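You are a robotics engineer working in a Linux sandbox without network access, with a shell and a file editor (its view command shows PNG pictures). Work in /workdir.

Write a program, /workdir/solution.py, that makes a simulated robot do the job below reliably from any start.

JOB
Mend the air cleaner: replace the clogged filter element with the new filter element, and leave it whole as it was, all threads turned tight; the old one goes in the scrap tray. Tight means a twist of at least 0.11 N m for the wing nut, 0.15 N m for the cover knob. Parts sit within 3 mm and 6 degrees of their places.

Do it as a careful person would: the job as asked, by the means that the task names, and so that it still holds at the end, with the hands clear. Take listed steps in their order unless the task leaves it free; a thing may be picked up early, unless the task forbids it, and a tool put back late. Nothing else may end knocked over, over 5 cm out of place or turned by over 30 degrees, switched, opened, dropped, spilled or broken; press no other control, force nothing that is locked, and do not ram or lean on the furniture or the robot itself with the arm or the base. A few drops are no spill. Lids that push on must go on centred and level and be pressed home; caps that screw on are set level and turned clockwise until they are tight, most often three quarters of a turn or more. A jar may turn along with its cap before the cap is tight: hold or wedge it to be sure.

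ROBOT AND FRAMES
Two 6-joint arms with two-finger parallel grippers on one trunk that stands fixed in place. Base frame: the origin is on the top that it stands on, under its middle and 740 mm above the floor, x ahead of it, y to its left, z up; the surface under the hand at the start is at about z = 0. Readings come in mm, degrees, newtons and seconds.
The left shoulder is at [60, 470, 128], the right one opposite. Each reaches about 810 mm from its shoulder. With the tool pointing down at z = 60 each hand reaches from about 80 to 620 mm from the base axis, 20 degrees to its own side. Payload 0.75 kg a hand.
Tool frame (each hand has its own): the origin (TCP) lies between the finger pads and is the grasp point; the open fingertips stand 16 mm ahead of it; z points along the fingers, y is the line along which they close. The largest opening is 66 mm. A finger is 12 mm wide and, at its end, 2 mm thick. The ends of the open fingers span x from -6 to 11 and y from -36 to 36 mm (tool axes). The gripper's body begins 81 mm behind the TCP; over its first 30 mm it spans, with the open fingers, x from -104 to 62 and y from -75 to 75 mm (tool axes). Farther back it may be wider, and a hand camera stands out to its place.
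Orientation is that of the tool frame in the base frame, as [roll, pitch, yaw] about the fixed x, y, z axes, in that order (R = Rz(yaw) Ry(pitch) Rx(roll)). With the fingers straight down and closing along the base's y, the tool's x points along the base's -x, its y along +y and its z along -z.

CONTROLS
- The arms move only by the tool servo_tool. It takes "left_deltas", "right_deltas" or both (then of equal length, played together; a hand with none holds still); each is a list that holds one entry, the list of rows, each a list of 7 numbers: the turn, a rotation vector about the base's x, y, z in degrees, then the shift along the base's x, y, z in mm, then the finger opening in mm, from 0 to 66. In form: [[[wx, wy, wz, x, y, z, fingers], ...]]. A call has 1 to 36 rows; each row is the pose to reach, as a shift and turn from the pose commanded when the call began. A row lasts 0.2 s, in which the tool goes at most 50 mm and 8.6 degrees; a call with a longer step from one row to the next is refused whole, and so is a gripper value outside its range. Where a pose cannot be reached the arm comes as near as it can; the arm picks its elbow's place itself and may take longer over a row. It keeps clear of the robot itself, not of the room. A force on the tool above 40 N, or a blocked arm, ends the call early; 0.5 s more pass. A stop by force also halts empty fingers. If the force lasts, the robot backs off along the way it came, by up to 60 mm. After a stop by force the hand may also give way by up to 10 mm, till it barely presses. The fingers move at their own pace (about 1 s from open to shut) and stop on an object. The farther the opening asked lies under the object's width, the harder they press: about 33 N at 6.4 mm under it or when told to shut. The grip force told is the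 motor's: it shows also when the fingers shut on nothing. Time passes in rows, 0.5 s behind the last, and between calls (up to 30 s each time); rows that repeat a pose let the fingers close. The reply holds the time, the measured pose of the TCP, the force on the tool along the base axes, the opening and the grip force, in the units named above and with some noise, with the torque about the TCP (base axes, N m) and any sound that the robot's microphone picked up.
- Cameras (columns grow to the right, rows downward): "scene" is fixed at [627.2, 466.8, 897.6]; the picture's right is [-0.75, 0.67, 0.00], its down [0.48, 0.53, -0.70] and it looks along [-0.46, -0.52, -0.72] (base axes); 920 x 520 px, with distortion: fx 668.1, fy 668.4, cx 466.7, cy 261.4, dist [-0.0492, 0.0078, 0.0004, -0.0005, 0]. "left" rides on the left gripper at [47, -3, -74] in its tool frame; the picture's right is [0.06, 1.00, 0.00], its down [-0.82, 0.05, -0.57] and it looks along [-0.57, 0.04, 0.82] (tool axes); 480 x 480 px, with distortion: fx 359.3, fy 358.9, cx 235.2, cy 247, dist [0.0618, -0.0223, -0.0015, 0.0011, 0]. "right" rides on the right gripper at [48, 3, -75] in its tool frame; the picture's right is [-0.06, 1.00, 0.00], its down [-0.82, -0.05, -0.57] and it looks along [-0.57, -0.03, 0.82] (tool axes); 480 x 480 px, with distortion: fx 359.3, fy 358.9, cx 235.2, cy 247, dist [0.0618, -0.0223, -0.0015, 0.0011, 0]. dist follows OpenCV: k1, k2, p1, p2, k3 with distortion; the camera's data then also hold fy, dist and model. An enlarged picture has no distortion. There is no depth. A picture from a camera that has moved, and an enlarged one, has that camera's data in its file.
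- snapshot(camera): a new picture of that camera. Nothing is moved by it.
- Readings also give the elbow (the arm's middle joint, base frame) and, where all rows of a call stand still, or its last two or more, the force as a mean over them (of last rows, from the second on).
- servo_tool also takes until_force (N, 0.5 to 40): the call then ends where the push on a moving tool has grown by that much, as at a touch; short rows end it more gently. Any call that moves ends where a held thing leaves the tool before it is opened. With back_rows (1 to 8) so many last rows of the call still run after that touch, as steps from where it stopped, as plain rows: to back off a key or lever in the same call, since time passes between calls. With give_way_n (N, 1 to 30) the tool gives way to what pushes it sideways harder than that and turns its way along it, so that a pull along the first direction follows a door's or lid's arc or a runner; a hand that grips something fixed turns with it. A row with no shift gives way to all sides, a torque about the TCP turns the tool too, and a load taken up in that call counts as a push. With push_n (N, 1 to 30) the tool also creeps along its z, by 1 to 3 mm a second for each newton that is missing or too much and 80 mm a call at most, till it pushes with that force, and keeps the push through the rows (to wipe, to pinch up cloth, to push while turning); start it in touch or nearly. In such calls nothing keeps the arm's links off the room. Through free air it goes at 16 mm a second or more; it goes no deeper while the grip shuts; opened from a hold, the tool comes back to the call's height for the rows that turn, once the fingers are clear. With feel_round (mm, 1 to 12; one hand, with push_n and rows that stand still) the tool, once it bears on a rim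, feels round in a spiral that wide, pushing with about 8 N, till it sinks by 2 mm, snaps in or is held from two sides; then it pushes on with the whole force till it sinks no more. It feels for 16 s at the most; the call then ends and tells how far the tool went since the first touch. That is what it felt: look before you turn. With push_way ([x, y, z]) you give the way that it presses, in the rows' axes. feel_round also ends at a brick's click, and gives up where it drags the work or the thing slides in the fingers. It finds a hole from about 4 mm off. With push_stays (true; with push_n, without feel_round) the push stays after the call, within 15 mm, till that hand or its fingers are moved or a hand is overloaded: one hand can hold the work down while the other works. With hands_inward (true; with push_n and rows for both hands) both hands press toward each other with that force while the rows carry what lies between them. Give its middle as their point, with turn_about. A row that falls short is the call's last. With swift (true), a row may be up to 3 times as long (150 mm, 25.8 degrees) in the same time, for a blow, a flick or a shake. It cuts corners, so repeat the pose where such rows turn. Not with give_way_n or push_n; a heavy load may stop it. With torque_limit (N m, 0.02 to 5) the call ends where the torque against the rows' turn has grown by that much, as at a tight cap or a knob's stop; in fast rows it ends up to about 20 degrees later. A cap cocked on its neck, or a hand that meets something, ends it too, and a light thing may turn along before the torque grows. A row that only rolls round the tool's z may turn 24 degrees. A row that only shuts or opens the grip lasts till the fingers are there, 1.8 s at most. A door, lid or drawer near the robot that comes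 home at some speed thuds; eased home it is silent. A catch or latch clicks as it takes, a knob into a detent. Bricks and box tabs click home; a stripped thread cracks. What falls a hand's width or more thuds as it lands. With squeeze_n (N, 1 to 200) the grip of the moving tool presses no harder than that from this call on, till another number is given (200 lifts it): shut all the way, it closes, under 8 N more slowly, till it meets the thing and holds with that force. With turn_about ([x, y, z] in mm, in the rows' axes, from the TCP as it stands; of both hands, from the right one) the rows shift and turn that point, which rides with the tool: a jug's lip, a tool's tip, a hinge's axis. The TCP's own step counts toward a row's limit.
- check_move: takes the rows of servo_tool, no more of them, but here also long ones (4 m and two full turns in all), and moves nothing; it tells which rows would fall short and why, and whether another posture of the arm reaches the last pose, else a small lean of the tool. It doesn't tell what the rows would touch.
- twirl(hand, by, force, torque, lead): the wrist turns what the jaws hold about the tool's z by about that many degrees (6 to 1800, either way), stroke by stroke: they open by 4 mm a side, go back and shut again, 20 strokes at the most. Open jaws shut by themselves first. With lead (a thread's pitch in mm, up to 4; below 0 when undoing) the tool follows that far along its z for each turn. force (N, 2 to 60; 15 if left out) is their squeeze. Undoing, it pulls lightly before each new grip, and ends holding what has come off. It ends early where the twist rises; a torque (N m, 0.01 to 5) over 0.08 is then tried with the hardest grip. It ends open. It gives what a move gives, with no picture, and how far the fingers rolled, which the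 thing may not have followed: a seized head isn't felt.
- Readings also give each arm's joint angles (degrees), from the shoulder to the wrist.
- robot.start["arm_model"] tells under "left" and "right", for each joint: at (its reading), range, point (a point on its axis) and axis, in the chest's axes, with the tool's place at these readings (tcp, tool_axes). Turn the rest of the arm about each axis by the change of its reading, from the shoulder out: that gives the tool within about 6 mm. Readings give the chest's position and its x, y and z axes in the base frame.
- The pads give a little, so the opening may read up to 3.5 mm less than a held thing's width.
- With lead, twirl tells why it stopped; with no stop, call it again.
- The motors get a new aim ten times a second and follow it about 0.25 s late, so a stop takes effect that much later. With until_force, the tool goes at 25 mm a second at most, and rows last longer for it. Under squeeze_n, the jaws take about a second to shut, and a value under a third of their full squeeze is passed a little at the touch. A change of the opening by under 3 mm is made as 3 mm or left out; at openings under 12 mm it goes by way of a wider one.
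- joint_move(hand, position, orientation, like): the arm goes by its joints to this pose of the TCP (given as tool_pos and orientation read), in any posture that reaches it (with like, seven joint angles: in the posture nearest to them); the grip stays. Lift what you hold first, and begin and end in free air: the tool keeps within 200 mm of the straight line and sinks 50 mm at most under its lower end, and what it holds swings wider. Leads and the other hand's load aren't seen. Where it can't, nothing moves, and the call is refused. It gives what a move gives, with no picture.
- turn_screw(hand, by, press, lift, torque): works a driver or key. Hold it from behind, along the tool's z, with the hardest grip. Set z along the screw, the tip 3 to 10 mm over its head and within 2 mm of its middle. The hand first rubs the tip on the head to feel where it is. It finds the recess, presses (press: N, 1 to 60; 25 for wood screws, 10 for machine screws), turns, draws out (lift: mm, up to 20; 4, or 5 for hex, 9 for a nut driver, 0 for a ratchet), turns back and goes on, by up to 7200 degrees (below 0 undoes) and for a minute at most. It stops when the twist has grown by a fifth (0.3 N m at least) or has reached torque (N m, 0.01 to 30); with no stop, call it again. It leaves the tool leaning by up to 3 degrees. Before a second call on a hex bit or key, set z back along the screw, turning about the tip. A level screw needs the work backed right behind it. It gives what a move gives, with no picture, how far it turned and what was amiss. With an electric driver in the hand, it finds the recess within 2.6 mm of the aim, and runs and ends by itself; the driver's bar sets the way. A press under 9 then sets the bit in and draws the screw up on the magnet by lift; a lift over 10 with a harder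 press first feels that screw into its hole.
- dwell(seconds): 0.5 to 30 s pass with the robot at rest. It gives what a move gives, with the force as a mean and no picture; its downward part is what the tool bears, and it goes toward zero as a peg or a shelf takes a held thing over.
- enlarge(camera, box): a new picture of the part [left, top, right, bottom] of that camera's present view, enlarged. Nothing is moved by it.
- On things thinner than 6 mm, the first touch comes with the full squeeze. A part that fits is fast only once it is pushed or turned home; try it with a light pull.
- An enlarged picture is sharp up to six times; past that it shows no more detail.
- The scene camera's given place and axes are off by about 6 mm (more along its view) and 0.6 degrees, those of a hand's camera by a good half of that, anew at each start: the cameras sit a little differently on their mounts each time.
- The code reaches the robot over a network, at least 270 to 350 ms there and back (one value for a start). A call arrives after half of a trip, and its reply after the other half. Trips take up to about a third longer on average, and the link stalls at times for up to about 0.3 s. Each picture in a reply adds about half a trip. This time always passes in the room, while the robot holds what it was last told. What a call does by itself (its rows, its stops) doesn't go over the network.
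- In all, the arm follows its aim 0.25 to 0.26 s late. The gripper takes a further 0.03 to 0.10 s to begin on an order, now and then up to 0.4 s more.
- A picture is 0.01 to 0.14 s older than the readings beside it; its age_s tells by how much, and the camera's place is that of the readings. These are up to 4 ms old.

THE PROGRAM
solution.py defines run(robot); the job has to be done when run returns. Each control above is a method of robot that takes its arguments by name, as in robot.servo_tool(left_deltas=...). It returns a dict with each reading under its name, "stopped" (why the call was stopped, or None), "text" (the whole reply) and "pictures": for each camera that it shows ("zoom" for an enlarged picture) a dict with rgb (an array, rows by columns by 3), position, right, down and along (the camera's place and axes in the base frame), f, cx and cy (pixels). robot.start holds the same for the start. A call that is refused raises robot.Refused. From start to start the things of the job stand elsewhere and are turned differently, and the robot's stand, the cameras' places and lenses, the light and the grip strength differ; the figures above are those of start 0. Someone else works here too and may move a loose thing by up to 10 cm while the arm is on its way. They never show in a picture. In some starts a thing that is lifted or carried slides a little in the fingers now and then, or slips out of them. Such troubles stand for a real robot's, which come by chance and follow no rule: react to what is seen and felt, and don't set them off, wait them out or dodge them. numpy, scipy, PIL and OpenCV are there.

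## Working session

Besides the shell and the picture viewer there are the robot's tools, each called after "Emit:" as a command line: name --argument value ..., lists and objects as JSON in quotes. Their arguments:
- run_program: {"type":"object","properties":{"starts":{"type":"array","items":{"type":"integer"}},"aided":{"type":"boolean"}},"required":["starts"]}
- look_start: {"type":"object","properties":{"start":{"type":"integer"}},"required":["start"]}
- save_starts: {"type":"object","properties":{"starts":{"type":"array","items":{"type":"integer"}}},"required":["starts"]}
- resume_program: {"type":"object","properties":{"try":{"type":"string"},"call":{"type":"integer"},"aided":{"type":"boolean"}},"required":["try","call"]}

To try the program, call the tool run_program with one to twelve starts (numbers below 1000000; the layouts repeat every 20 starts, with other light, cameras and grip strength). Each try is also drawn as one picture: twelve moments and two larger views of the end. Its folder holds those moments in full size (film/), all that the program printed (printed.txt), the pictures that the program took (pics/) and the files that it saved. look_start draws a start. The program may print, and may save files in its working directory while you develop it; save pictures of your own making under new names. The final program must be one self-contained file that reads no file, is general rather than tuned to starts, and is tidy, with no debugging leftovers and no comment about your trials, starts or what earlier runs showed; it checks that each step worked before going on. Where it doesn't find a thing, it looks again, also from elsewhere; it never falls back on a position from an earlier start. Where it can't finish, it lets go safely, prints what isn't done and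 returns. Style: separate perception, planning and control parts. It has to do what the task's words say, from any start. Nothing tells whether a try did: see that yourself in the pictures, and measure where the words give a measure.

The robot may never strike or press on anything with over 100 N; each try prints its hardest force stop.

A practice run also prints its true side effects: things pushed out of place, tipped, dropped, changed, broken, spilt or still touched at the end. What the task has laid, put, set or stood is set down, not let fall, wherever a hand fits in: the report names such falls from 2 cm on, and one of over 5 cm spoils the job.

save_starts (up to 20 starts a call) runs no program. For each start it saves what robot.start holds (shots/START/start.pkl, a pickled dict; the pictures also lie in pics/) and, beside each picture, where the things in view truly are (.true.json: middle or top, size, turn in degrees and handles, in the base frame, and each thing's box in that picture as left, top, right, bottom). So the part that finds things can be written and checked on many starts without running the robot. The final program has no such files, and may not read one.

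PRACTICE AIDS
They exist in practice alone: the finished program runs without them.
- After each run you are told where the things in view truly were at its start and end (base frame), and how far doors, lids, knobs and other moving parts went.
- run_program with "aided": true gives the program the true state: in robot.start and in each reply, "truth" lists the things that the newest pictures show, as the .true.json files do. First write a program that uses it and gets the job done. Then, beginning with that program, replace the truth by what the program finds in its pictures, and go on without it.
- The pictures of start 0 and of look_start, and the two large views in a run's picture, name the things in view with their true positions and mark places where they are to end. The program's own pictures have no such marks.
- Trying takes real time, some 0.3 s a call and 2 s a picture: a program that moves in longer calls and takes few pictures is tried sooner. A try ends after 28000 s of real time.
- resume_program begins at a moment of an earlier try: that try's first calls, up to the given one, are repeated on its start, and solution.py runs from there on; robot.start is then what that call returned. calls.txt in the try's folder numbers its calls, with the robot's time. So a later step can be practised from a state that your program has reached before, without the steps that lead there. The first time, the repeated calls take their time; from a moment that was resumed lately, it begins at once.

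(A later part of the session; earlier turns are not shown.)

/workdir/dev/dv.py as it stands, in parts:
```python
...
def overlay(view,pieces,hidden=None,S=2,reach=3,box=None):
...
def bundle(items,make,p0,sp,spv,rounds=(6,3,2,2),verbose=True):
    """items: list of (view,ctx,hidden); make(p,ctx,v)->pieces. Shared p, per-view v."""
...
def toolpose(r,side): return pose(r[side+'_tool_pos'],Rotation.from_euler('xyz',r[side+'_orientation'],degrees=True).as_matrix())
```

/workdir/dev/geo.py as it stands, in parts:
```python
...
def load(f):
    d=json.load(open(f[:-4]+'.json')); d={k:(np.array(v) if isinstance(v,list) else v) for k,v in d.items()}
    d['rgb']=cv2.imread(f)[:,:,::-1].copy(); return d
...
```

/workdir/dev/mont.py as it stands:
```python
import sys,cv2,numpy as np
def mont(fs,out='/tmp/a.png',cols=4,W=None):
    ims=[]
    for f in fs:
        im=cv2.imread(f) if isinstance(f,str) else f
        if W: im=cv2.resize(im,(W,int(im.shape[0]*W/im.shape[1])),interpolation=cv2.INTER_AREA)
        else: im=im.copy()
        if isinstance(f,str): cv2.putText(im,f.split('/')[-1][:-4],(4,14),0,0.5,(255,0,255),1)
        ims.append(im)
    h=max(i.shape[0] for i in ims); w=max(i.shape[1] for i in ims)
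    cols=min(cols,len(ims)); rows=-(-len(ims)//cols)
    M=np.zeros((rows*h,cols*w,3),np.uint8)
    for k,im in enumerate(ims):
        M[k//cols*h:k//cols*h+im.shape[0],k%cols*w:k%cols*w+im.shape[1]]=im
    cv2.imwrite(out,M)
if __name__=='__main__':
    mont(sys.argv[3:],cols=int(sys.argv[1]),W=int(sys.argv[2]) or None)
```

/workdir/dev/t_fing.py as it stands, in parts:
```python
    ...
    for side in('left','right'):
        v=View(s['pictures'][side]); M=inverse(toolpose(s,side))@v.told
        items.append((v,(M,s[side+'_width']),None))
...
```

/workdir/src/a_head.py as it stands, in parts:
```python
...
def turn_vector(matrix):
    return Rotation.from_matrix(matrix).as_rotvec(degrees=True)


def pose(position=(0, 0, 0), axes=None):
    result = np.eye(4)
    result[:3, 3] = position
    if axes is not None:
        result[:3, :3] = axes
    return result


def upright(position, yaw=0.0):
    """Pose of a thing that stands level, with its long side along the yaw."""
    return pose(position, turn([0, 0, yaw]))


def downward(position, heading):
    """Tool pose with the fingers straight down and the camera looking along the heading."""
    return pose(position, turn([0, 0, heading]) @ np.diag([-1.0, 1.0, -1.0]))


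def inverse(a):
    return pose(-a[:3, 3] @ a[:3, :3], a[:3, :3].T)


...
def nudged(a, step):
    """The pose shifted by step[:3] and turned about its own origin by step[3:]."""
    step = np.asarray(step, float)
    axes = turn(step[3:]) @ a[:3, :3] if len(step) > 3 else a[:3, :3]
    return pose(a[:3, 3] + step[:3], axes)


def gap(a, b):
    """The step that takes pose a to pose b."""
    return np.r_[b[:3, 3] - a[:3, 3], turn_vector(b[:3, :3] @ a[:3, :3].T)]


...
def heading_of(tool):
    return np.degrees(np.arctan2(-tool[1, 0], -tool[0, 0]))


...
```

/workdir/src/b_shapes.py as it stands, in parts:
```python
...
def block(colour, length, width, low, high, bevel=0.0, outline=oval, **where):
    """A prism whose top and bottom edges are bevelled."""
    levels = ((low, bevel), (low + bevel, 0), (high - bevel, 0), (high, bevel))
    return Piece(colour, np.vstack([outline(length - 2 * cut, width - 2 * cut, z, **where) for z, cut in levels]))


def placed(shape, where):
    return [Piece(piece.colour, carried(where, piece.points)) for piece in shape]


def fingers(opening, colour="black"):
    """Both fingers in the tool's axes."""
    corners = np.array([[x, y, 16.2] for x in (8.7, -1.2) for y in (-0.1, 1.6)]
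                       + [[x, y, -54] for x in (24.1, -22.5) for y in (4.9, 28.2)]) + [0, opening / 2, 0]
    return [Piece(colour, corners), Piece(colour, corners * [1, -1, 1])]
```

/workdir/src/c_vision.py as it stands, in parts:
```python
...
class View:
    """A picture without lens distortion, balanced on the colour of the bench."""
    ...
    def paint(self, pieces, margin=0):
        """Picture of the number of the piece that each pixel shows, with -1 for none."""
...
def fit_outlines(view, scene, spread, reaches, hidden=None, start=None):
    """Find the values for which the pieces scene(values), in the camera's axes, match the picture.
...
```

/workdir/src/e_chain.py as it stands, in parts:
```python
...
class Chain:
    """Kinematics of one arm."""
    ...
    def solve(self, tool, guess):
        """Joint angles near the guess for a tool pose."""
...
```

Emit:
run_program --starts '[0,4,11,12]' --aided true

```text
start 0: the program ran to its end; ended at 96 s after 66 calls; force stops 0; side effects: none; picture: runs/013_start0/film.png
truly, at the start (base frame, mm): new filter element middle [122.0, -273.0, 23.0], turned 36.0 degrees; air cleaner cover middle [170.0, -70.0, 68.0], turned 90.0 degrees; cover knob middle [170.0, -70.0, 121.0], turned 90.0 degrees; scrap top [50.0, 200.0, 4.0], turned 90.0 degrees
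truly, at the end (base frame, mm): new filter element middle [122.0, -273.0, 23.0], turned 36.0 degrees; air cleaner cover middle [170.0, -70.0, 68.0], turned 90.0 degrees; cover knob middle [170.0, -70.0, 121.0], turned 90.0 degrees; scrap top [50.0, 200.0, 4.0], turned 90.0 degrees; scrap tray middle [50.0, 200.0, 15.0], turned 90.0 degrees; leaflet middle [-200.0, -81.0, 133.0], turned 78.0 degrees
] [ 1.  1.  1. -1. -1.  1.]
right err [-2.2 -0.1  3.1 -0.   0.2  0.3] q [ 0.3  -0.25 -0.4   0.18  0.73 -0.02] [ 1. -1. -1. -1.  1.  1.]
right err [ 0.3 -1.3 -2.3 -1.   0.3  0.1] q [-0.1   0.53 -0.19 -0.03  0.7  -0.19] [ 1.  1. -1. -1.  1.  1.]
right err [-0.4  -0.18  1.81 -0.25  0.26  0.15] q [-0.05  0.11 -0.48  0.18  0.69 -0.21] [ 1. -1. -1.  1.  1. -1.]
right err [-0.8 -2.6 -4.6 -1.3  0.4  0.3] q [ 0.01  0.52  0.27 -0.03  0.57 -0.28] [ 1. -1.  1. -1. -1.  1.]
right err [-0.86 -3.18 -4.1  -1.35  0.83  0.45] q [-0.22  0.51  0.2   0.3   0.84 -0.71] [-1. -1.  1.  1.  1. -1.]
right err [-0.2  0.6 -2.2 -0.6  0.5  0.3] q [-0.1   0.63 -0.33  0.29  0.43 -0.44] [ 1.  1. -1. -1. -1.  1.]
right err [-0.21 -1.25 -2.38 -0.87  0.37  0.22] q [-0.08  0.44 -0.07  0.09  0.57 -0.31] [ 1. -1. -1. -1.  1.  1.]
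right err [-1.6  -3.8  -4.9  -1.5   0.5   0.19] q [ 0.05  0.41  0.46  0.01  0.7  -0.14] [ 0. -1.  1. -1. -1. -1.]
right err [ 1.23  1.31 -1.23 -0.3   0.11  0.37] q [-0.11  0.55 -0.43  0.    0.2  -0.48] [-1.  1. -1.  0. -1.  1.]
right err [-1.   -2.9  -5.7  -1.4   0.6   0.09] q [-0.07  0.59  0.4   0.14  0.52 -0.18] [ 1. -1.  1.  0. -1.  1.]
right err [-0.03 -0.57 -0.61 -0.53  0.27  0.31] q [-0.07  0.3  -0.24  0.09  0.53 -0.4 ] [ 1. -1. -1. -1.  1.  1.]
right err [-0.4  -1.6  -6.6  -1.5   0.5   0.19] q [-0.02  0.93  0.17  0.01  0.49 -0.22] [ 1.  1.  1.  1. -1. -1.]
right err [-1.17 -2.63 -4.01 -1.01  0.26  0.32] q [ 0.07  0.28  0.46  0.07  0.3  -0.26] [ 1. -1.  1. -1. -1.  1.]
right err [ 0.8  1.  -3.  -0.6  0.4  0.3] q [-0.18  0.76 -0.34  0.19  0.27 -0.51] [-1.  1. -1. -1. -1. -1.]
right err [-0.24 -1.83 -1.53 -0.85  0.4   0.23] q [-0.12  0.31 -0.08  0.1   0.7  -0.36] [-1. -1. -1. -1.  1. -1.]
right err [-2.   -2.7  -5.3  -1.3   0.6   0.39] q [ 0.08  0.5   0.44  0.17  0.49 -0.34] [ 1.  1.  1. -1. -1.  1.]
right err [-1.18 -4.05 -4.92 -1.11  0.58  0.3 ] q [-0.13  0.18  0.75  0.13  0.32 -0.46] [-1. -1.  1. -1. -1. -1.]
right err [-0.7 -1.  -4.  -0.7  0.4  0.4] q [-0.03  0.42  0.27  0.16  0.1  -0.46] [ 1.  1. -1. -1. -1.  1.]
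right err [ 0.8  -0.14 -1.5  -0.5   0.31  0.28] q [-0.21  0.42 -0.22  0.14  0.36 -0.51] [ 1. -1. -1. -1.  1.  1.]
right err [-1.4  -3.1  -7.1  -1.4   0.69  0.49] q [-0.06  0.6   0.66  0.22  0.29 -0.59] [-1.  1.  1. -1. -1. -1.]
right err [ 0.31 -0.29 -0.5  -0.56  0.32  0.09] q [-0.13  0.39 -0.37  0.13  0.61 -0.23] [-1. -1. -1. -1.  1. -1.]
right err [-1.   -2.9  -5.   -1.4   0.49  0.49] q [-0.01  0.55  0.32  0.03  0.62 -0.51] [ 1. -1.  1. -1. -1.  1.]

start 4: the program ran to its end; ended at 100 s after 66 calls; force stops 0; side effects: none; picture: runs/013_start4/film.png
truly, at the start (base frame, mm): new filter element middle [121.0, 232.0, 23.0], turned 24.0 degrees; air cleaner cover middle [180.0, 20.0, 68.0], turned -90.0 degrees; cover knob middle [180.0, 20.0, 121.0], turned -90.0 degrees; scrap top [300.0, -250.0, 4.0], turned -90.0 degrees; scrap tray middle [300.0, -250.0, 15.0], turned -90.0 degrees; leaflet middle [571.0, -17.0, 133.0], turned -96.0 degrees
truly, at the end (base frame, mm): new filter element middle [121.0, 232.0, 23.0], turned 24.0 degrees; air cleaner cover middle [180.0, 20.0, 68.0], turned -90.0 degrees; cover knob middle [180.0, 20.0, 121.0], turned -90.0 degrees; scrap top [300.0, -250.0, 4.0], turned -90.0 degrees; scrap tray middle [300.0, -250.0, 15.0], turned -90.0 degrees; leaflet middle [571.0, -17.0, 133.0], turned -96.0 degrees
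1.58 -0.5 ] [ 0.  1.  1.  0. -1.  1.]
left err [-1.2  0.7  4.6  0.6  0.4 -0.5] q [ 0.08  0.1  -0.99  0.12  1.6  -0.44] [ 1. -1. -1. -1.  1.  1.]
left err [ 0.9  1.  -0.3  0.9  0.4 -0.6] q [-0.21  0.53 -0.67  0.1   1.11 -0.82] [ 1.  1. -1. -1.  1.  1.]
left err [-0.2   1.12  0.51  1.14  0.48 -0.25] q [-0.08  0.61 -0.92  0.11  1.54 -0.34] [-1. -1. -1. -1.  1.  1.]
left err [-1.4   3.2  -3.4   1.5   0.6  -0.29] q [-0.    0.49 -0.    0.12  1.12 -0.31] [ 1.  1.  1. -1. -1. -1.]
left err [ 1.14  1.22  0.8   0.98  0.45 -0.04] q [-0.25  0.57 -0.96  0.12  1.46 -0.3 ] [-1.  1. -1. -1.  1.  1.]
left err [-1.    3.4  -3.    1.6   0.49 -0.49] q [-0.    0.51 -0.11 -0.01  1.27 -0.49] [ 1. -1.  1. -1. -1. -1.]
left err [-0.21  1.95  1.02  0.94  0.42 -0.07] q [-0.11  0.3  -0.6   0.12  1.32 -0.2 ] [-1. -1. -1.  0.  1. -1.]
left err [-1.2   4.1  -3.4   1.6   0.6  -0.09] q [-0.06  0.4   0.12  0.1   1.18 -0.16] [ 1.  1.  1. -1. -1.  1.]
left err [ 1.23  0.91  0.67  0.71  0.27 -0.13] q [-0.21  0.42 -0.7   0.01  1.04 -0.34] [-1.  1. -1. -1. -1. -1.]
left err [-2.4   3.4  -2.8   1.5   0.59 -0.69] q [ 0.13  0.38  0.03  0.12  1.2  -0.58] [ 1. -1.  1.  0. -1.  1.]
left err [ 0.27  1.63  2.39  0.9   0.44 -0.18] q [-0.18  0.35 -0.93  0.15  1.57 -0.37] [-1. -1. -1.  1.  1. -1.]
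left err [-1.1   4.2  -2.9   1.5   0.6  -0.29] q [-0.09  0.31  0.14  0.12  1.15 -0.39] [ 1. -1.  1. -1. -1.  1.]
left err [ 0.13  4.07 -2.01  1.49  0.45 -0.37] q [-0.21  0.32 -0.02  0.16  1.25 -0.59] [ 1. -1.  1. -1. -1.  1.]
left err [ 0.8  0.1  1.3  0.9  0.3 -0.3] q [-0.12  0.64 -1.12  0.01  1.43 -0.42] [-1.  1. -1. -1. -1. -1.]
left err [0.16 0.77 1.37 0.96 0.41 0.04] q [-0.1   0.56 -1.03  0.09  1.51 -0.07] [-1.  1. -1.  0.  1.  1.]
left err [-0.9   3.   -3.5   1.8   0.6  -0.29] q [-0.02  0.75 -0.34  0.03  1.48 -0.31] [ 1. -1.  1. -1. -1. -1.]
left err [ 0.12 -0.05 -1.82  0.69  0.41 -0.29] q [-0.09  0.59 -0.5   0.16  0.69 -0.39] [-1.  1. -1. -1. -1. -1.]
left err [-1.7   4.7  -4.2   1.3   0.6  -0.19] q [-0.06  0.09  0.7   0.19  0.63 -0.27] [ 1. -1.  1. -1. -1.  1.]
left err [-0.9   1.66  3.3   0.6   0.19 -0.42] q [ 0.05  0.02 -0.66  0.01  1.27 -0.37] [ 1. -1. -1. -1.  1.  0.]
left err [-0.7   3.9  -0.7   1.2   0.5   0.11] q [-0.13  0.13 -0.03  0.12  1.2  -0.04] [-1. -1.  1.  0. -1.  1.]
left err [-0.69  1.41  1.5   0.76  0.32 -0.31] q [-0.    0.23 -0.6   0.07  1.19 -0.32] [-1. -1. -1. -1.  1.  1.]
left err [-1.4   4.   -1.1   1.2   0.6  -0.09] q [-0.08  0.1   0.09  0.22  1.14 -0.2 ] [ 1. -1.  1. -1. -1. -1.]

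start 11: the program ran to its end; ended at 97 s after 66 calls; force stops 0; side effects: none; picture: runs/013_start11/film.png
truly, at the start (base frame, mm): new filter element middle [64.0, -262.0, 23.0], turned 171.0 degrees; air cleaner cover middle [220.0, -20.0, 68.0], turned 90.0 degrees; cover knob middle [220.0, -20.0, 121.0], turned 90.0 degrees; scrap top [100.0, 250.0, 4.0], turned 90.0 degrees; scrap tray middle [100.0, 250.0, 15.0], turned 90.0 degrees
truly, at the end (base frame, mm): new filter element middle [64.0, -262.0, 23.0], turned 171.0 degrees; air cleaner cover middle [220.0, -20.0, 68.0], turned 90.0 degrees; cover knob middle [220.0, -20.0, 121.0], turned 90.0 degrees; scrap top [100.0, 250.0, 4.0], turned 90.0 degrees; scrap tray middle [100.0, 250.0, 15.0], turned 90.0 degrees; leaflet middle [-183.0, -40.0, 133.0], turned 91.0 degrees
  1.  1. -1. -1.  1.]
right err [-0.4 -1.9  2.4 -0.6  0.6  0.2] q [-0.25  0.11 -0.58  0.21  1.29 -0.48] [ 1. -1. -1. -1.  1.  1.]
right err [-0.1 -2.3  2.3 -0.9  0.5  0.4] q [-0.16  0.24 -0.77  0.11  1.56 -0.56] [ 1.  1. -1. -1.  1.  1.]
right err [ 0.3  -2.48 -0.29 -1.18  0.42  0.04] q [-0.14  0.44 -0.56 -0.06  1.37 -0.17] [ 1.  1. -1. -1.  1. -1.]
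right err [-1.8  -5.   -4.8  -1.3   0.89  0.49] q [-0.19  0.12  0.77  0.32  0.66 -0.71] [ 1. -1.  1.  1. -1.  1.]
right err [-0.06 -4.28 -4.4  -1.04  0.75  0.05] q [-0.36  0.17  0.61  0.24  0.47 -0.43] [-1. -1.  1. -1. -1. -1.]
right err [-1.  -0.6 -1.2 -0.5  0.5  0.4] q [-0.03  0.29 -0.17  0.27  0.54 -0.45] [ 1.  1. -1. -1. -1.  1.]
right err [-1.21 -2.75 -1.18 -0.77  0.46  0.42] q [-0.05  0.03  0.19  0.14  0.67 -0.48] [ 1. -1. -1. -1.  1.  1.]
right err [-1.6  -3.3  -4.   -1.2   0.5   0.19] q [ 0.03  0.25  0.42  0.    0.63 -0.17] [-1. -1.  1. -1. -1. -1.]
right err [ 0.93 -1.89  1.17 -0.69  0.33  0.27] q [-0.22  0.24 -0.57  0.02  1.09 -0.5 ] [-1.  1. -1.  0.  1.  1.]
right err [-1.3  -4.5  -5.1  -1.6   0.8   0.29] q [-0.13  0.41  0.42  0.12  0.96 -0.43] [ 1. -1.  1.  0. -1. -1.]
right err [-0.23 -1.17  0.19 -0.67  0.45  0.41] q [-0.11  0.31 -0.47  0.16  0.95 -0.53] [ 1. -1. -1. -1.  1.  1.]
right err [-1.7  -3.8  -0.9  -1.    0.7   0.29] q [-0.11  0.02  0.16  0.26  1.02 -0.42] [ 1.  0.  1.  1. -1. -1.]
right err [-3.27 -2.93 -4.31 -1.63  0.63  0.32] q [ 0.26  0.55  0.1   0.16  1.09 -0.08] [ 1. -1.  1. -1. -1.  1.]
right err [-0.6 -0.2 -0.1 -1.   0.4  0.2] q [ 0.07  0.66 -0.91 -0.01  1.33 -0.13] [-1.  1. -1. -1.  1. -1.]
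right err [-1.04 -2.03 -5.53 -1.18  0.67  0.13] q [-0.05  0.57  0.26  0.14  0.52 -0.18] [-1. -1.  1.  0. -1. -1.]
right err [-1.5  -3.3  -3.7  -1.1   0.6   0.39] q [-0.04  0.22  0.42  0.13  0.62 -0.45] [ 1. -1.  1. -1. -1.  1.]
right err [-0.78 -3.35 -3.82 -1.11  0.68  0.1 ] q [-0.17  0.3   0.32  0.14  0.67 -0.28] [-1. -1.  1. -1. -1. -1.]
right err [-0.7  0.2 -1.7 -0.6  0.3  0.5] q [ 0.08  0.48 -0.34  0.04  0.54 -0.43] [ 1.  1. -1. -1. -1.  1.]
right err [-0.6  -4.24 -3.1  -1.59  0.82  0.47] q [-0.22  0.45 -0.02  0.16  1.35 -0.7 ] [ 1. -1.  1. -1.  1.  1.]
right err [ 0.2  -4.6  -5.8  -1.5   0.8   0.09] q [-0.34  0.46  0.48  0.16  0.75 -0.45] [-1.  1.  1. -1. -1. -1.]
right err [-0.89 -0.89 -0.2  -0.59  0.51  0.39] q [-0.05  0.29 -0.36  0.25  0.82 -0.45] [ 1. -1. -1. -1.  1. -1.]
right err [-2.   -3.8  -5.1  -1.4   0.79  0.59] q [-0.04  0.36  0.49  0.19  0.76 -0.64] [ 1. -1.  1. -1. -1.  1.]

start 12: the program ran to its end; ended at 100 s after 66 calls; force stops 0; side effects: none; picture: runs/013_start12/film.png
truly, at the start (base frame, mm): new filter element middle [229.0, 246.0, 23.0], turned 56.0 degrees; air cleaner cover middle [230.0, 70.0, 68.0], turned -90.0 degrees; cover knob middle [230.0, 70.0, 121.0], turned -90.0 degrees; scrap top [350.0, -200.0, 4.0], turned -90.0 degrees; scrap tray middle [350.0, -200.0, 15.0], turned -90.0 degrees; leaflet middle [561.0, -10.0, 133.0], turned -87.0 degrees
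truly, at the end (base frame, mm): new filter element middle [229.0, 246.0, 23.0], turned 56.0 degrees; air cleaner cover middle [230.0, 70.0, 68.0], turned -90.0 degrees; cover knob middle [230.0, 70.0, 121.0], turned -90.0 degrees; scrap top [350.0, -200.0, 4.0], turned -90.0 degrees; scrap tray middle [350.0, -200.0, 15.0], turned -90.0 degrees; leaflet middle [561.0, -10.0, 133.0], turned -87.0 degrees
0.31  0.32 -0.02  1.    0.06] [ 1.  1.  1.  0. -1.  1.]
left err [ 0.1  0.5  5.   0.1  0.3 -0.2] q [-0.2  -0.05 -0.92  0.18  1.24 -0.43] [ 1. -1. -1. -1.  1.  1.]
left err [ 0.4 -0.1  1.   0.8  0.5 -0.3] q [-0.09  0.64 -1.01  0.08  1.31 -0.4 ] [ 1.  1. -1. -1.  1.  1.]
left err [-1.    3.02 -2.69  1.21  0.7  -0.05] q [-0.11  0.38  0.04  0.07  0.97 -0.17] [-1. -1.  0. -1.  1.  1.]
left err [-1.6   2.4  -3.8   1.3   0.8  -0.39] q [-0.01  0.56  0.02  0.12  0.93 -0.42] [ 1.  1.  1. -1. -1. -1.]
left err [ 1.14  0.82 -1.5   0.98  0.45 -0.04] q [-0.18  0.71 -0.65 -0.05  1.02 -0.21] [-1.  1. -1. -1.  1.  1.]
left err [-1.9   3.1  -2.9   1.2   0.9  -0.29] q [-0.09  0.37  0.1   0.26  1.01 -0.42] [ 1. -1.  1.  1. -1. -1.]
left err [-0.91  0.45  2.42  0.62  0.25 -0.18] q [ 0.12  0.23 -0.76 -0.06  1.19 -0.05] [-1. -1. -1. -1.  1. -1.]
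left err [-2.5   2.1  -5.2   1.6   0.9  -0.29] q [ 0.15  0.78  0.02  0.09  1.03 -0.15] [ 1.  1.  1.  1. -1.  1.]
left err [ 0.53 -1.19 -0.93  0.41  0.28 -0.13] q [-0.01  0.6  -0.59  0.05  0.5  -0.14] [-1.  1. -1. -1. -1. -1.]
left err [-2.3   2.3  -2.2   1.3   0.6  -0.39] q [ 0.18  0.42 -0.1  -0.05  1.11 -0.2 ] [ 1. -1.  1. -1. -1.  1.]
left err [-0.13 -0.37  1.69  0.49  0.31  0.01] q [ 0.01  0.4  -0.84  0.06  1.02  0.02] [-1. -1. -1.  1.  1. -1.]
left err [-1.   2.8 -1.9  1.3  0.4  0. ] q [ 0.06  0.38 -0.1  -0.22  1.07  0.1 ] [-1. -1.  1. -1. -1.  1.]
left err [-2.67  1.77 -2.91  1.19  0.44 -0.27] q [0.29 0.43 0.04 0.02 0.79 0.02] [ 1. -1.  1.  1. -1.  1.]
left err [-0.2 -2.4 -0.8  0.5  0.4 -0.2] q [ 0.12  0.82 -0.89  0.13  0.7  -0.1 ] [-1.  1. -1.  1. -1. -1.]
left err [-0.04 -0.03  0.27  0.88  0.2  -0.07] q [ 0.12  0.58 -0.8  -0.23  1.1   0.08] [-1.  1. -1. -1.  1.  1.]
left err [-1.8   2.6  -2.9   1.3   0.8  -0.09] q [-0.    0.49 -0.05  0.13  1.09 -0.11] [ 1. -1.  1.  1. -1. -1.]
left err [-0.08  1.05  0.28  0.79  0.31 -0.19] q [-0.01  0.37 -0.55 -0.1   1.03 -0.19] [-1.  1. -1. -1.  1. -1.]
left err [-2.3   3.4  -3.4   1.2   0.6  -0.19] q [ 0.08  0.21  0.4  -0.    0.73 -0.11] [ 1. -1.  1.  1. -1.  1.]
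left err [-0.4   0.46  1.2   0.51  0.29 -0.42] q [ 0.    0.25 -0.54  0.04  0.88 -0.42] [ 1. -1. -1.  0.  1. -1.]
left err [-1.5  3.7 -0.5  1.1  0.4 -0.2] q [ 0.03  0.03  0.07 -0.14  1.07 -0.15] [-1. -1.  1. -1. -1.  1.]
left err [ 0.11  0.71  3.5   0.46  0.27 -0.01] q [-0.08  0.17 -0.89  0.03  1.26 -0.1 ] [-1. -1. -1.  1.  1.  1.]
left err [-1.9  3.5 -0.9  1.1  0.5 -0.3] q [ 0.05  0.07  0.09 -0.05  1.04 -0.24] [ 1. -1.  1. -1. -1. -1.]
```

```bash
cd /workdir; ls runs | tail -4
```

```text
013_start0
013_start11
013_start12
013_start4
```

```bash
cd /workdir; cat > dev/t_fric.py <<'E'
from dv import *
for n in (0,4,11,12):
    L=pickle.load(open(f'runs/013_start{n}/log.pkl','rb')); S=L[0]['r']; G=[l for l in L if l['kind']=='go'][2:]; side=G[0]['side']; ch=Chain(S,side)
    r0=toolpose(S,side); E=inverse(downward(r0[:3,3],0))@r0
    print('start',n,side,'E',turn_vector(E[:3,:3]))
    for name,EE in (('down',np.eye(4)),('read',E)):
        err=np.array([ch.solve(g['read'],g['q1'])-ch.solve(g['target']@EE,g['q1']) for g in G]); way=np.array([g['way'] for g in G])
        o=[]
        for j in range(6):
            A=np.c_[np.ones(len(G)),way[:,j]]; x=np.linalg.lstsq(A,err[:,j],rcond=None)[0]; o.append([*x,np.std(err[:,j]-A@x)])
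        print(name,'bias',np.array(o)[:,0],'way',np.array(o)[:,1],'sd',np.array(o)[:,2])
    if n==4:
        for g,e in zip(G,err): print(g['hold'],(g['q1']-g['q0'])[:5],e[:5],g['way'][:5].astype(int),(g['q']-ch.solve(g['read'],g['q1']))[:5])
E
python3 dev/t_fric.py | sed 's/  */ /g'
```

```text
start 0 right E [ 0.2 0.5 -0.3]
down bias [-0.08 0.48 0.03 0.16 0.59 -0.37] way [0.07 0.17 0.38 0.08 0.1 0.05] sd [0.14 0.31 0.22 0.1 0.22 0.18]
read bias [-0.28 0.25 0.3 0.52 0.2 -0.33] way [0.08 0.17 0.37 0.13 0.1 0.09] sd [0.21 0.36 0.31 0.23 0.35 0.3 ]
start 4 left E [-0.7 0.5 0.3]
down bias [-0.07 0.31 -0.37 0.14 1.33 -0.34] way [ 0.05 0.09 0.45 0.07 0.03 -0. ] sd [0.13 0.38 0.23 0.08 0.28 0.2 ]
read bias [-0.46 0.16 -0.18 0.91 1.06 -0.55] way [ 0.05 0.06 0.42 0.07 -0.04 0.04] sd [0.19 0.46 0.45 0.24 0.57 0.37]
2 [ 31.41 35.54 -26.33 -0. -9.76] [-0.35 0.37 -0.64 1.11 1.05] [ 1 1 -1 1 1] [-0.01 -0.01 -0.03 0.02 0.07]
2 [ 2.54 13.41 -14.5 -0.29 0.05] [-0.4 0.1 0.01 0.71 0.69] [ 1 1 -1 -1 1] [-0. -0.05 0.1 0.01 -0. ]
2 [ -8.99 -33.1 41.55 0.09 -9.57] [-0.32 -0.33 0.25 0.96 1.14] [-1 -1 1 1 -1] [ 0.04 -0.04 0.01 0.01 -0.05]
2 [ -0.25 7.05 13.05 -0.11 -21.35] [-0.88 -0.11 0.45 1.1 1.18] [-1 1 1 -1 -1] [ 0.1 0.02 0.03 -0. -0.07]
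2 [ -8.02 -10.65 15.23 -0.13 -6.28] [-1.27 -1.36 0.28 1.23 2.07] [-1 -1 1 -1 -1] [ 0.02 -0.02 0.05 -0.05 -0.01]
2 [ 25.26 0.52 -24.57 -0.13 23.01] [-0.27 -0.33 -0.22 0.54 0.59] [ 1 1 -1 -1 1] [ 0.05 0.05 -0.05 -0.03 0.04]
2 [ -0.11 6.95 14.21 -0.01 -21.88] [-0.6 -1.02 0.66 0.85 1.07] [-1 1 1 0 -1] [ 0.08 -0.02 0.04 -0.07 -0.05]
2 [-12.22 7.96 -32.78 -0.28 23.42] [-0.6 0.15 -0.9 1.06 1.35] [-1 1 -1 1 1] [ 0.04 0.02 -0. -0.01 0.02]
2 [ 7.13 17.07 -20.01 -0.19 2.11] [-0.27 0.1 0.01 0.46 0.07] [ 1 1 -1 -1 1] [ 0.03 0.08 -0.05 -0.06 -0.03]
2 [-0.72 3.93 -6.08 -0.12 1.16] [ 0.03 -0.02 0.16 -0.26 -0.04] [-1 1 -1 -1 1] [ 0.09 0.02 -0.03 -0.05 -0.04]
2 [-2.08 -5.9 8.72 0.04 -3.74] [-0.46 0.56 0.19 1.17 0.94] [-1 -1 1 1 -1] [ 0.05 0.04 -0.04 -0.05 -0.02]
2 [-4.24 -0.35 -0.51 -0.39 -1.14] [-0.38 0.5 -1.41 0.99 1.84] [-1 -1 -1 1 -1] [ 0.02 0.05 -0.11 -0.07 0.08]
2 [ -0.67 7.08 -10.12 -0.21 2.43] [-0.24 1.52 -2.1 0.49 2.72] [-1 1 -1 1 1] [-0.02 -0.02 0.01 0.01 -0.03]
2 [-17.41 -24.4 35.73 -0.14 -12.66] [-0.39 0.78 -0.82 0.7 2.34] [-1 -1 1 -1 -1] [-0.02 -0. 0.04 -0.02 0.01]
2 [ -0.01 4.68 12.13 0.03 -18.65] [-0.36 0.43 -0.11 0.94 2.14] [ 0 1 1 0 -1] [ 0.04 0.07 -0.04 0.01 0.07]
2 [ 14.45 -16.08 -0.1 -0.11 14.21] [-0.49 -0.01 -0.88 0.97 1.43] [ 1 -1 -1 -1 1] [ 0.01 0.04 0.05 -0. -0.04]
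2 [ 6.79 20.88 -23.94 -0.11 2.35] [-0.61 0.35 -0.42 0.92 0.78] [ 1 1 -1 -1 1] [ 0.04 0.03 -0.04 0.01 0.1 ]
1 [-0.09 -1.21 -0.23 -0.1 0.46] [-0.45 0.34 -0.56 0.88 1.06] [-1 -1 -1 -1 1] [ 0.01 0.03 0.01 -0.01 -0.01]
1 [ 0.38 0.07 1.82 -0.12 -3.12] [-0.4 0.31 0.24 0.94 0.79] [ 1 1 1 -1 -1] [ 0.03 -0.03 -0. -0.01 -0.01]
2 [-0.9 2.57 -5.31 -0.12 1.13] [-0.63 0.36 -0.67 0.93 1.07] [-1 1 -1 -1 1] [-0.02 0.03 -0.03 -0.01 -0. ]
2 [ 1.16 -3.63 6.28 -0.12 -3.72] [-0.4 0.33 0.14 0.81 0.94] [ 1 -1 1 -1 -1] [ 0.02 -0.05 0. 0.02 -0.06]
3 [-0.1 -1.04 -0.69 0. 0.05] [-0.53 0.17 -0.42 0.96 1.07] [-1 -1 -1 0 1] [ 0.03 0.09 -0.11 -0.01 0.07]
3 [ 0.21 0.23 1.39 -0.12 -2.64] [-0.46 0.22 0.37 0.92 0.85] [ 1 1 1 -1 -1] [-0.02 0.06 -0.03 0.01 -0.07]
1 [-1.97 0.27 -1.44 -0.1 -0.54] [-0.62 0.28 -0.51 0.85 0.79] [-1 1 -1 -1 -1] [ 0.06 -0.03 0.01 -0. 0.03]
1 [ 2.24 -1.09 2.02 -0.01 -1.69] [-0.27 0.2 0.27 0.94 0.86] [ 1 -1 1 0 -1] [-0. -0.02 -0.04 -0. 0.01]
2 [-0.08 -0.38 -1.91 -0.13 0.67] [-0.59 0.44 -1.06 1. 1.73] [-1 -1 -1 1 1] [ 0.05 0.01 0.01 -0.02 -0.03]
2 [ 0.13 -0.35 2.82 -0.13 -3.44] [-0.49 0.13 0.39 0.94 0.82] [ 1 -1 1 -1 -1] [ 0.01 -0.05 0.05 -0.01 -0.04]
3 [ 6.73 -1.7 1.43 -0.11 -1.34] [-0.59 0.05 0.32 0.93 0.77] [ 1 -1 1 -1 -1] [-0.02 0.03 -0.05 0.04 0.04]
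3 [-6.44 1.07 -1.55 -0.17 -1.07] [-0.52 0.46 -0.88 0.83 1.1 ] [-1 1 -1 -1 -1] [ 0.04 0.02 -0.09 -0. 0.08]
1 [-0.76 0.48 -1.6 -0.01 0.17] [-0.48 0.32 -0.7 0.88 1.07] [-1 1 -1 0 1] [ 0. -0.01 -0.06 0.01 -0. ]
1 [ 0.98 -1.67 3.75 -0.1 -3.11] [-0.42 0.57 -0.09 0.85 1.15] [ 1 -1 1 -1 -1] [0.04 0.01 0.03 0.08 0.03]
2 [-1.61 2.62 -4.48 -0.03 -0.03] [-0.47 0.41 -0.24 0.98 0.35] [-1 1 -1 -1 -1] [ 0.04 0. 0.01 -0.05 -0.03]
2 [ 1.71 -3.96 5.32 -0.16 -2.14] [-0.46 -0.09 0.94 1.01 0.3 ] [ 1 -1 1 -1 -1] [ 0.08 0.07 -0.01 -0.07 0.08]
3 [ 0.78 -0.03 -2.39 -0.19 1. ] [-0.35 -0.16 -0.41 0.83 0.94] [ 1 -1 -1 -1 1] [ 0.05 0.09 -0.06 0. 0.01]
3 [-0.77 -0.08 2.35 -0.01 -2.9 ] [-0.53 -0.05 0.21 0.94 0.86] [-1 -1 1 0 -1] [ 0.05 -0.07 0.02 -0.01 -0.08]
1 [-0.23 -0.31 -1.29 -0.12 0.31] [-0.38 -0.03 -0.24 0.84 0.71] [-1 -1 -1 -1 1] [-0.01 0.02 -0.09 0.03 0.02]
1 [ 0.36 -0.05 1.92 -0.08 -2.7 ] [-0.48 -0.08 0.33 1.04 0.8 ] [ 1 -1 1 -1 -1] [ 0.01 -0.04 0. -0.01 -0.03]
start 11 right E [ 0.7 0.3 -0.3]
down bias [-0.09 0.3 -0.08 0.14 0.99 -0.37] way [ 0.05 0.12 0.48 0.04 0.16 -0.05] sd [0.14 0.34 0.26 0.09 0.28 0.18]
read bias [-0.44 0.31 -0.1 0.83 1.01 -0.52] way [ 0.03 0.1 0.44 0.02 0.11 -0.05] sd [0.19 0.43 0.48 0.22 0.57 0.29]
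start 12 left E [-0.7 0.6 0.2]
down bias [-0. 0.38 -0.36 0.03 1.12 -0.19] way [0.04 0.22 0.47 0.07 0.08 0.04] sd [0.11 0.34 0.2 0.1 0.23 0.15]
read bias [-0.46 0.27 -0.23 0.87 0.92 -0.59] way [0.03 0.19 0.44 0.11 0.02 0.05] sd [0.19 0.42 0.39 0.26 0.51 0.31]
```

```bash
cd /workdir; cat > dev/t_err.py <<'E'
from dv import *
def cleaner(p):
    bev,bx,by,bd,bz,tl,tw,tz,cl,cw,cz,cb,nl,nw,nb,kd,kz,kb,pl,pw=p
    S=[block('green',pl,pw,0,10,bev,oblong)]
    S+=[block('grey',bd,bd,10,bz,0.8,centre=(i*bx,j*by)) for i in(1,-1) for j in(1,-1)]
    S+=[block(None,127,84,10,30),block('red',cl,cw,tz,cz,cb),block('red',nl,nw,cz-5,110,nb),block('black',kd,kd,kz,132,kb)]
    return S
p0=np.array([1,83,48,9,15.5,124,82,30,118,76,78,1,68,52,2,34,118,2,190,120])
def mount(v,M,w=66):
    f=fit_outlines(v,lambda x:placed(fingers(w),inverse(nudged(M,x))),[3,3,3,.3,.3,.3],(25,25,12,6,3,2)); return nudged(M,f.values),f
items=[];meta=[]
for n in (0,4,11,12):
    L=pickle.load(open(f'runs/013_start{n}/log.pkl','rb')); S=L[0]['r']; G=[l for l in L if l['kind']=='snap']; side=G[0]['side']; ch=Chain(S,side)
    t=[t for t in S['truth'] if 'cover' in t['name']][0]; C=upright(t['centre'][:2]+[0],90)
    V=[View(g['r']['pictures'][side]) for g in G]
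    Ms=np.array([gap(pose([48,0,-75],(inverse(G[0]['read'])@V[0].told)[:3,:3]),inverse(g['read'])@v.told) for g,v in zip(G,V)])
    M=nudged(pose([48,0,-75],(inverse(G[0]['read'])@V[0].told)[:3,:3]),np.median(Ms,0))
    F=[mount(v,M)[1] for v in V]; X=np.array([f.values for f in F]); Mt=nudged(M,np.median(X,0))
    print(n,'told mount sd',Ms.std(0),'fit',np.median(X,0),'sd',X.std(0))
    hid=V[0].paint(placed(fingers(66),inverse(Mt)),3)>=0
    x=np.zeros(6)
    for k,v in enumerate(V):
        T=v.told@inverse(M)
        f=fit_outlines(v,lambda x:placed(cleaner(p0),inverse(nudged(T,x)@Mt)@C),[10,10,10,3,3,3],(50,40,30,20,12,6,3),hid,x if k else None)
        if k==0: x=f.values
        items.append((v,(nudged(T,f.values),Mt,C),hid)); meta.append((n,k,T,ch.solve(T,G[k]['q']),ch))
def make(p,c,v): return placed(cleaner(p),inverse(nudged(c[0],v)@c[1])@c[2])
sel=[i for i,m in enumerate(meta) if m[1]<18]
p,V,st=bundle([items[i] for i in sel],make,p0,[1,1,1,1,1,3,3,3,.05,.05,3,1,3,1,1,1,2,1,.02,.02],[8,8,8,2,2,2],rounds=(4,3,2,2,2))
out=[]
for it,m in zip(items,meta):
    f=fit_outlines(it[0],lambda x:make(p,it[1],x),[8,8,8,2,2,2],(6,3,2,2),it[2]); Tt=nudged(it[1][0],f.values)
    out.append((*m[:4],Tt,f,it[1]))
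    if m[0] in(0,4): print(m[0],m[1],np.round(m[2][:3,3]),round(heading_of(m[2])),gap(m[2],Tt),round(f.error,2),round(f.support,2))
pickle.dump([o[:5]+(tuple(o[5]),o[6]) for o in out],open('/tmp/err.pkl','wb'))
mont([overlay(items[i][0],make(p,items[i][1],V[sel.index(i)]),items[i][2],S=1) for i in (0,1,3,4,6,9,12,14,54,55,57,58)],cols=4)
E
python3 dev/t_err.py | sed 's/  */ /g'
```

```text
0 told mount sd [0.25 0.25 0.32 0.06 0.06 0.03] fit [ 1.25 -3.14 -7.08 0.27 -0.17 0.42] sd [0.01 0.03 0.02 0.01 0.01 0.01]
4 told mount sd [0.19 0.33 0.16 0.05 0.04 0.05] fit [-1.52 -0.27 -3.28 0.08 0.13 -0.36] sd [0.02 0.03 0.02 0.01 0.02 0.01]
11 told mount sd [0.23 0.28 0.3 0.04 0.05 0.02] fit [-3.07 -2.84 2.32 0.17 0.04 0.2 ] sd [0.01 0.02 0.01 0.01 0.01 0.01]
12 told mount sd [0.32 0.42 0.31 0.07 0.08 0.04] fit [ 1.82 -4.1 -2.66 0.61 -0.12 -0.26] sd [0.02 0.03 0.01 0.01 0.02 0.01]
p [ 1.18 82.89 48.01 8.76 16.31 124. 82. 29.71 118.33 76.4 74.6 -0.35 67.37 52.23 2.84 33.9 116.46 2.94 189.95 120. ] err 0.579 sup 0.74
p [ 0.76 83.06 48.1 8.73 16.52 124. 82. 29.43 118.12 75.9 73.39 -0.85 67.46 52.48 3.11 34.06 115.71 3.4 189.99 120.02] err 0.437 sup 0.81
p [ 0.58 83.11 48.12 8.74 16.55 124. 82. 29.25 118.12 75.9 73.07 -0.95 67.52 52.56 3.22 34.15 115.44 3.6 189.99 120.02] err 0.328 sup 0.85
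p [ 0.48 83.14 48.14 8.74 16.55 124. 82. 29.14 118.12 75.89 72.88 -1.01 67.55 52.6 3.28 34.21 115.32 3.71 189.99 120.02] err 0.327 sup 0.85
p [ 0.41 83.16 48.15 8.74 16.55 124. 82. 29.06 118.13 75.89 72.77 -1.05 67.57 52.61 3.3 34.25 115.29 3.77 189.99 120.01] err 0.319 sup 0.86
sd [0.08 0.04 0.03 0.04 0.06 3. 3. 0.07 0.04 0.04 0.08 0.03 0.21 0.13 0.13 0.05 0.16 0.09 0.02 0.02]
0 0 [ 169. -138. 197.] 90 [ 4.87 3.54 -0.64 -1.01 -3.19 0.5 ] 0.33 0.93
0 1 [170. -69. 168.] 90 [ 3.7 4.42 -1.02 -0.78 -3.25 0.68] 0.32 0.79
0 2 [ 169. -254. 179.] 91 [ 6.7 1.08 -0.74 -1.24 -2.99 0.82] 0.3 0.94
0 3 [ 167. -256. 76.] 90 [ 5.36 1.33 -3. -0.2 -2.57 2.19] 0.23 0.83
0 4 [ 169. -333. 60.] 90 [ 6.12 0.63 -2.8 -1.12 -2.42 2.28] 0.19 0.8
0 5 [ 85. -250. 181.] 65 [ 6.84 4.45 0.11 -0.14 -3.26 0.72] 0.31 0.87
0 6 [ 84. -258. 79.] 65 [ 4.28 4.34 -0.18 -0.17 -3.16 1.92] 0.36 0.81
0 7 [ 169. -191. 201.] 90 [ 6.34 2.66 -0.36 -1.17 -3.12 0.61] 0.31 0.91
0 8 [150. -91. 186.] 45 [ 3.89 4.49 -0.93 -0.51 -3.41 0.6 ] 0.32 0.79
0 9 [161. -72. 185.] 10 [ 3.63 4.77 -0.91 -0.56 -3.49 0.45] 0.36 0.78
0 10 [ 169. -102. 184.] 90 [ 4.36 4.1 -1.37 -0.76 -3.24 0.61] 0.27 0.85
0 11 [ 202. -107. 192.] 130 [ 4.05 3.62 -0.94 -1.31 -3.31 0.54] 0.38 0.88
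0 12 [220. -79. 185.] 170 [ 3.64 3.6 -1.13 -1.45 -3.54 0.38] 0.43 0.88
0 13 [ 268. -247. 176.] 120 [ 4.85 0.12 -1.18 -2.28 -2.59 0.71] 0.36 0.89
0 14 [ 266. -247. 83.] 120 [ 4.41 0.97 -0.58 -2.17 -2.31 1.94] 0.35 0.72
0 15 [ 168. -250. 183.] 90 [ 6.61 1.23 -0.93 -1.18 -2.98 0.75] 0.28 0.95
0 16 [ 170. -131. 178.] 90 [ 4.73 3.38 -0.9 -0.9 -3.18 0.72] 0.32 0.91
0 17 [ 169. -132. 175.] 90 [ 4.73 3.26 -0.63 -0.89 -3.17 0.74] 0.3 0.91
0 18 [ 170. -129. 178.] 90 [ 4.74 3.53 -0.93 -0.9 -3.17 0.75] 0.31 0.9
0 19 [ 169. -134. 175.] 90 [ 4.73 3.46 -0.89 -0.89 -3.2 0.74] 0.34 0.93
0 20 [ 169. -133. 174.] 90 [ 4.74 3.19 -0.51 -0.9 -3.18 0.77] 0.31 0.91
0 21 [ 170. -132. 173.] 90 [ 4.68 3.31 -0.55 -0.93 -3.2 0.76] 0.33 0.91
0 22 [ 170. -130. 177.] 90 [ 4.62 3.58 -1. -0.9 -3.18 0.76] 0.32 0.91
0 23 [ 168. -133. 175.] 90 [ 4.96 3.52 -1.03 -0.89 -3.15 0.76] 0.3 0.92
0 24 [ 169. -131. 176.] 90 [ 4.57 3.57 -0.63 -0.94 -3.21 0.77] 0.34 0.91
0 25 [ 168. -133. 173.] 90 [ 4.7 3.29 -0.68 -0.83 -3.2 0.78] 0.31 0.92
0 26 [ 169. -133. 175.] 91 [ 4.87 3.45 -0.85 -0.89 -3.19 0.79] 0.33 0.92
4 0 [178. 90. 201.] -90 [-0.99 6.85 -1.19 1.41 2.55 2.8 ] 0.32 0.94
4 1 [180. 23. 174.] -90 [ 0.02 7.08 -2.06 1.45 2.51 2.78] 0.29 0.84
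4 2 [176. 204. 180.] -90 [-2.7 6.63 -1.55 0.64 2.68 3.18] 0.3 0.94
4 3 [178. 207. 79.] -90 [-1.43 7.43 -3.41 -0.04 2.33 4.22] 0.26 0.85
4 4 [177. 287. 64.] -90 [-1.85 4.97 -1.69 0.29 2.71 4.25] 0.24 0.81
4 5 [ 95. 203. 183.] -65 [-1.68 7.8 -1.52 1.78 2.38 3.02] 0.35 0.86
4 6 [ 95. 208. 82.] -65 [-0.37 9.08 -2.65 1.29 2.09 3.89] 0.44 0.72
4 7 [180. 141. 204.] -90 [-2.04 6.42 -0.94 1.15 2.57 2.96] 0.27 0.91
4 8 [160. 42. 189.] -45 [ 0.24 6.83 -1.73 1.6 2.77 2.74] 0.45 0.85
4 9 [171. 23. 189.] -10 [ 0.35 6.63 -2.12 1.41 2.89 2.5 ] 0.42 0.79
4 10 [179. 53. 185.] -90 [-0.3 6.43 -1.65 1.56 2.54 2.8 ] 0.31 0.89
4 11 [211. 59. 193.] -130 [ 0.04 6.83 -1.65 0.98 2.63 2.78] 0.3 0.79
4 12 [229. 31. 189.] -170 [ 0.29 6.03 -1.71 0.98 2.42 2.54] 0.31 0.79
4 13 [277. 197. 180.] -120 [-1.97 4.31 -0.21 0.13 2.72 3.11] 0.36 0.92
4 14 [275. 198. 88.] -120 [-0.29 5.66 0.34 0.38 2.75 3.87] 0.3 0.85
4 15 [179. 201. 184.] -90 [-2.83 6.45 -1.04 0.72 2.69 3.22] 0.29 0.95
4 16 [180. 81. 180.] -91 [-0.48 6.89 -1.27 1.4 2.53 2.99] 0.34 0.93
4 17 [179. 83. 177.] -90 [-0.74 7.03 -1.06 1.4 2.52 2.99] 0.34 0.93
4 18 [179. 84. 177.] -91 [-1.03 7.15 -1.29 1.36 2.51 2.98] 0.33 0.92
4 19 [179. 84. 177.] -90 [-0.85 6.91 -1.23 1.42 2.51 2.98] 0.35 0.95
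4 20 [178. 84. 177.] -91 [-0.79 6.81 -0.99 1.38 2.52 2.94] 0.36 0.93
4 21 [179. 84. 177.] -90 [-0.8 7.08 -1.24 1.38 2.54 3. ] 0.33 0.94
4 22 [181. 80. 181.] -90 [-0.8 7.1 -1.52 1.36 2.57 2.98] 0.33 0.91
4 23 [179. 83. 177.] -90 [-0.82 7.08 -1.32 1.36 2.51 2.99] 0.31 0.93
4 24 [178. 85. 176.] -90 [-0.55 7.14 -0.99 1.39 2.53 3. ] 0.37 0.93
4 25 [179. 84. 179.] -90 [-0.67 6.78 -1.29 1.42 2.54 2.98] 0.33 0.93
4 26 [178. 84. 179.] -90 [-0.7 7.2 -1.09 1.36 2.56 2.98] 0.34 0.93
```

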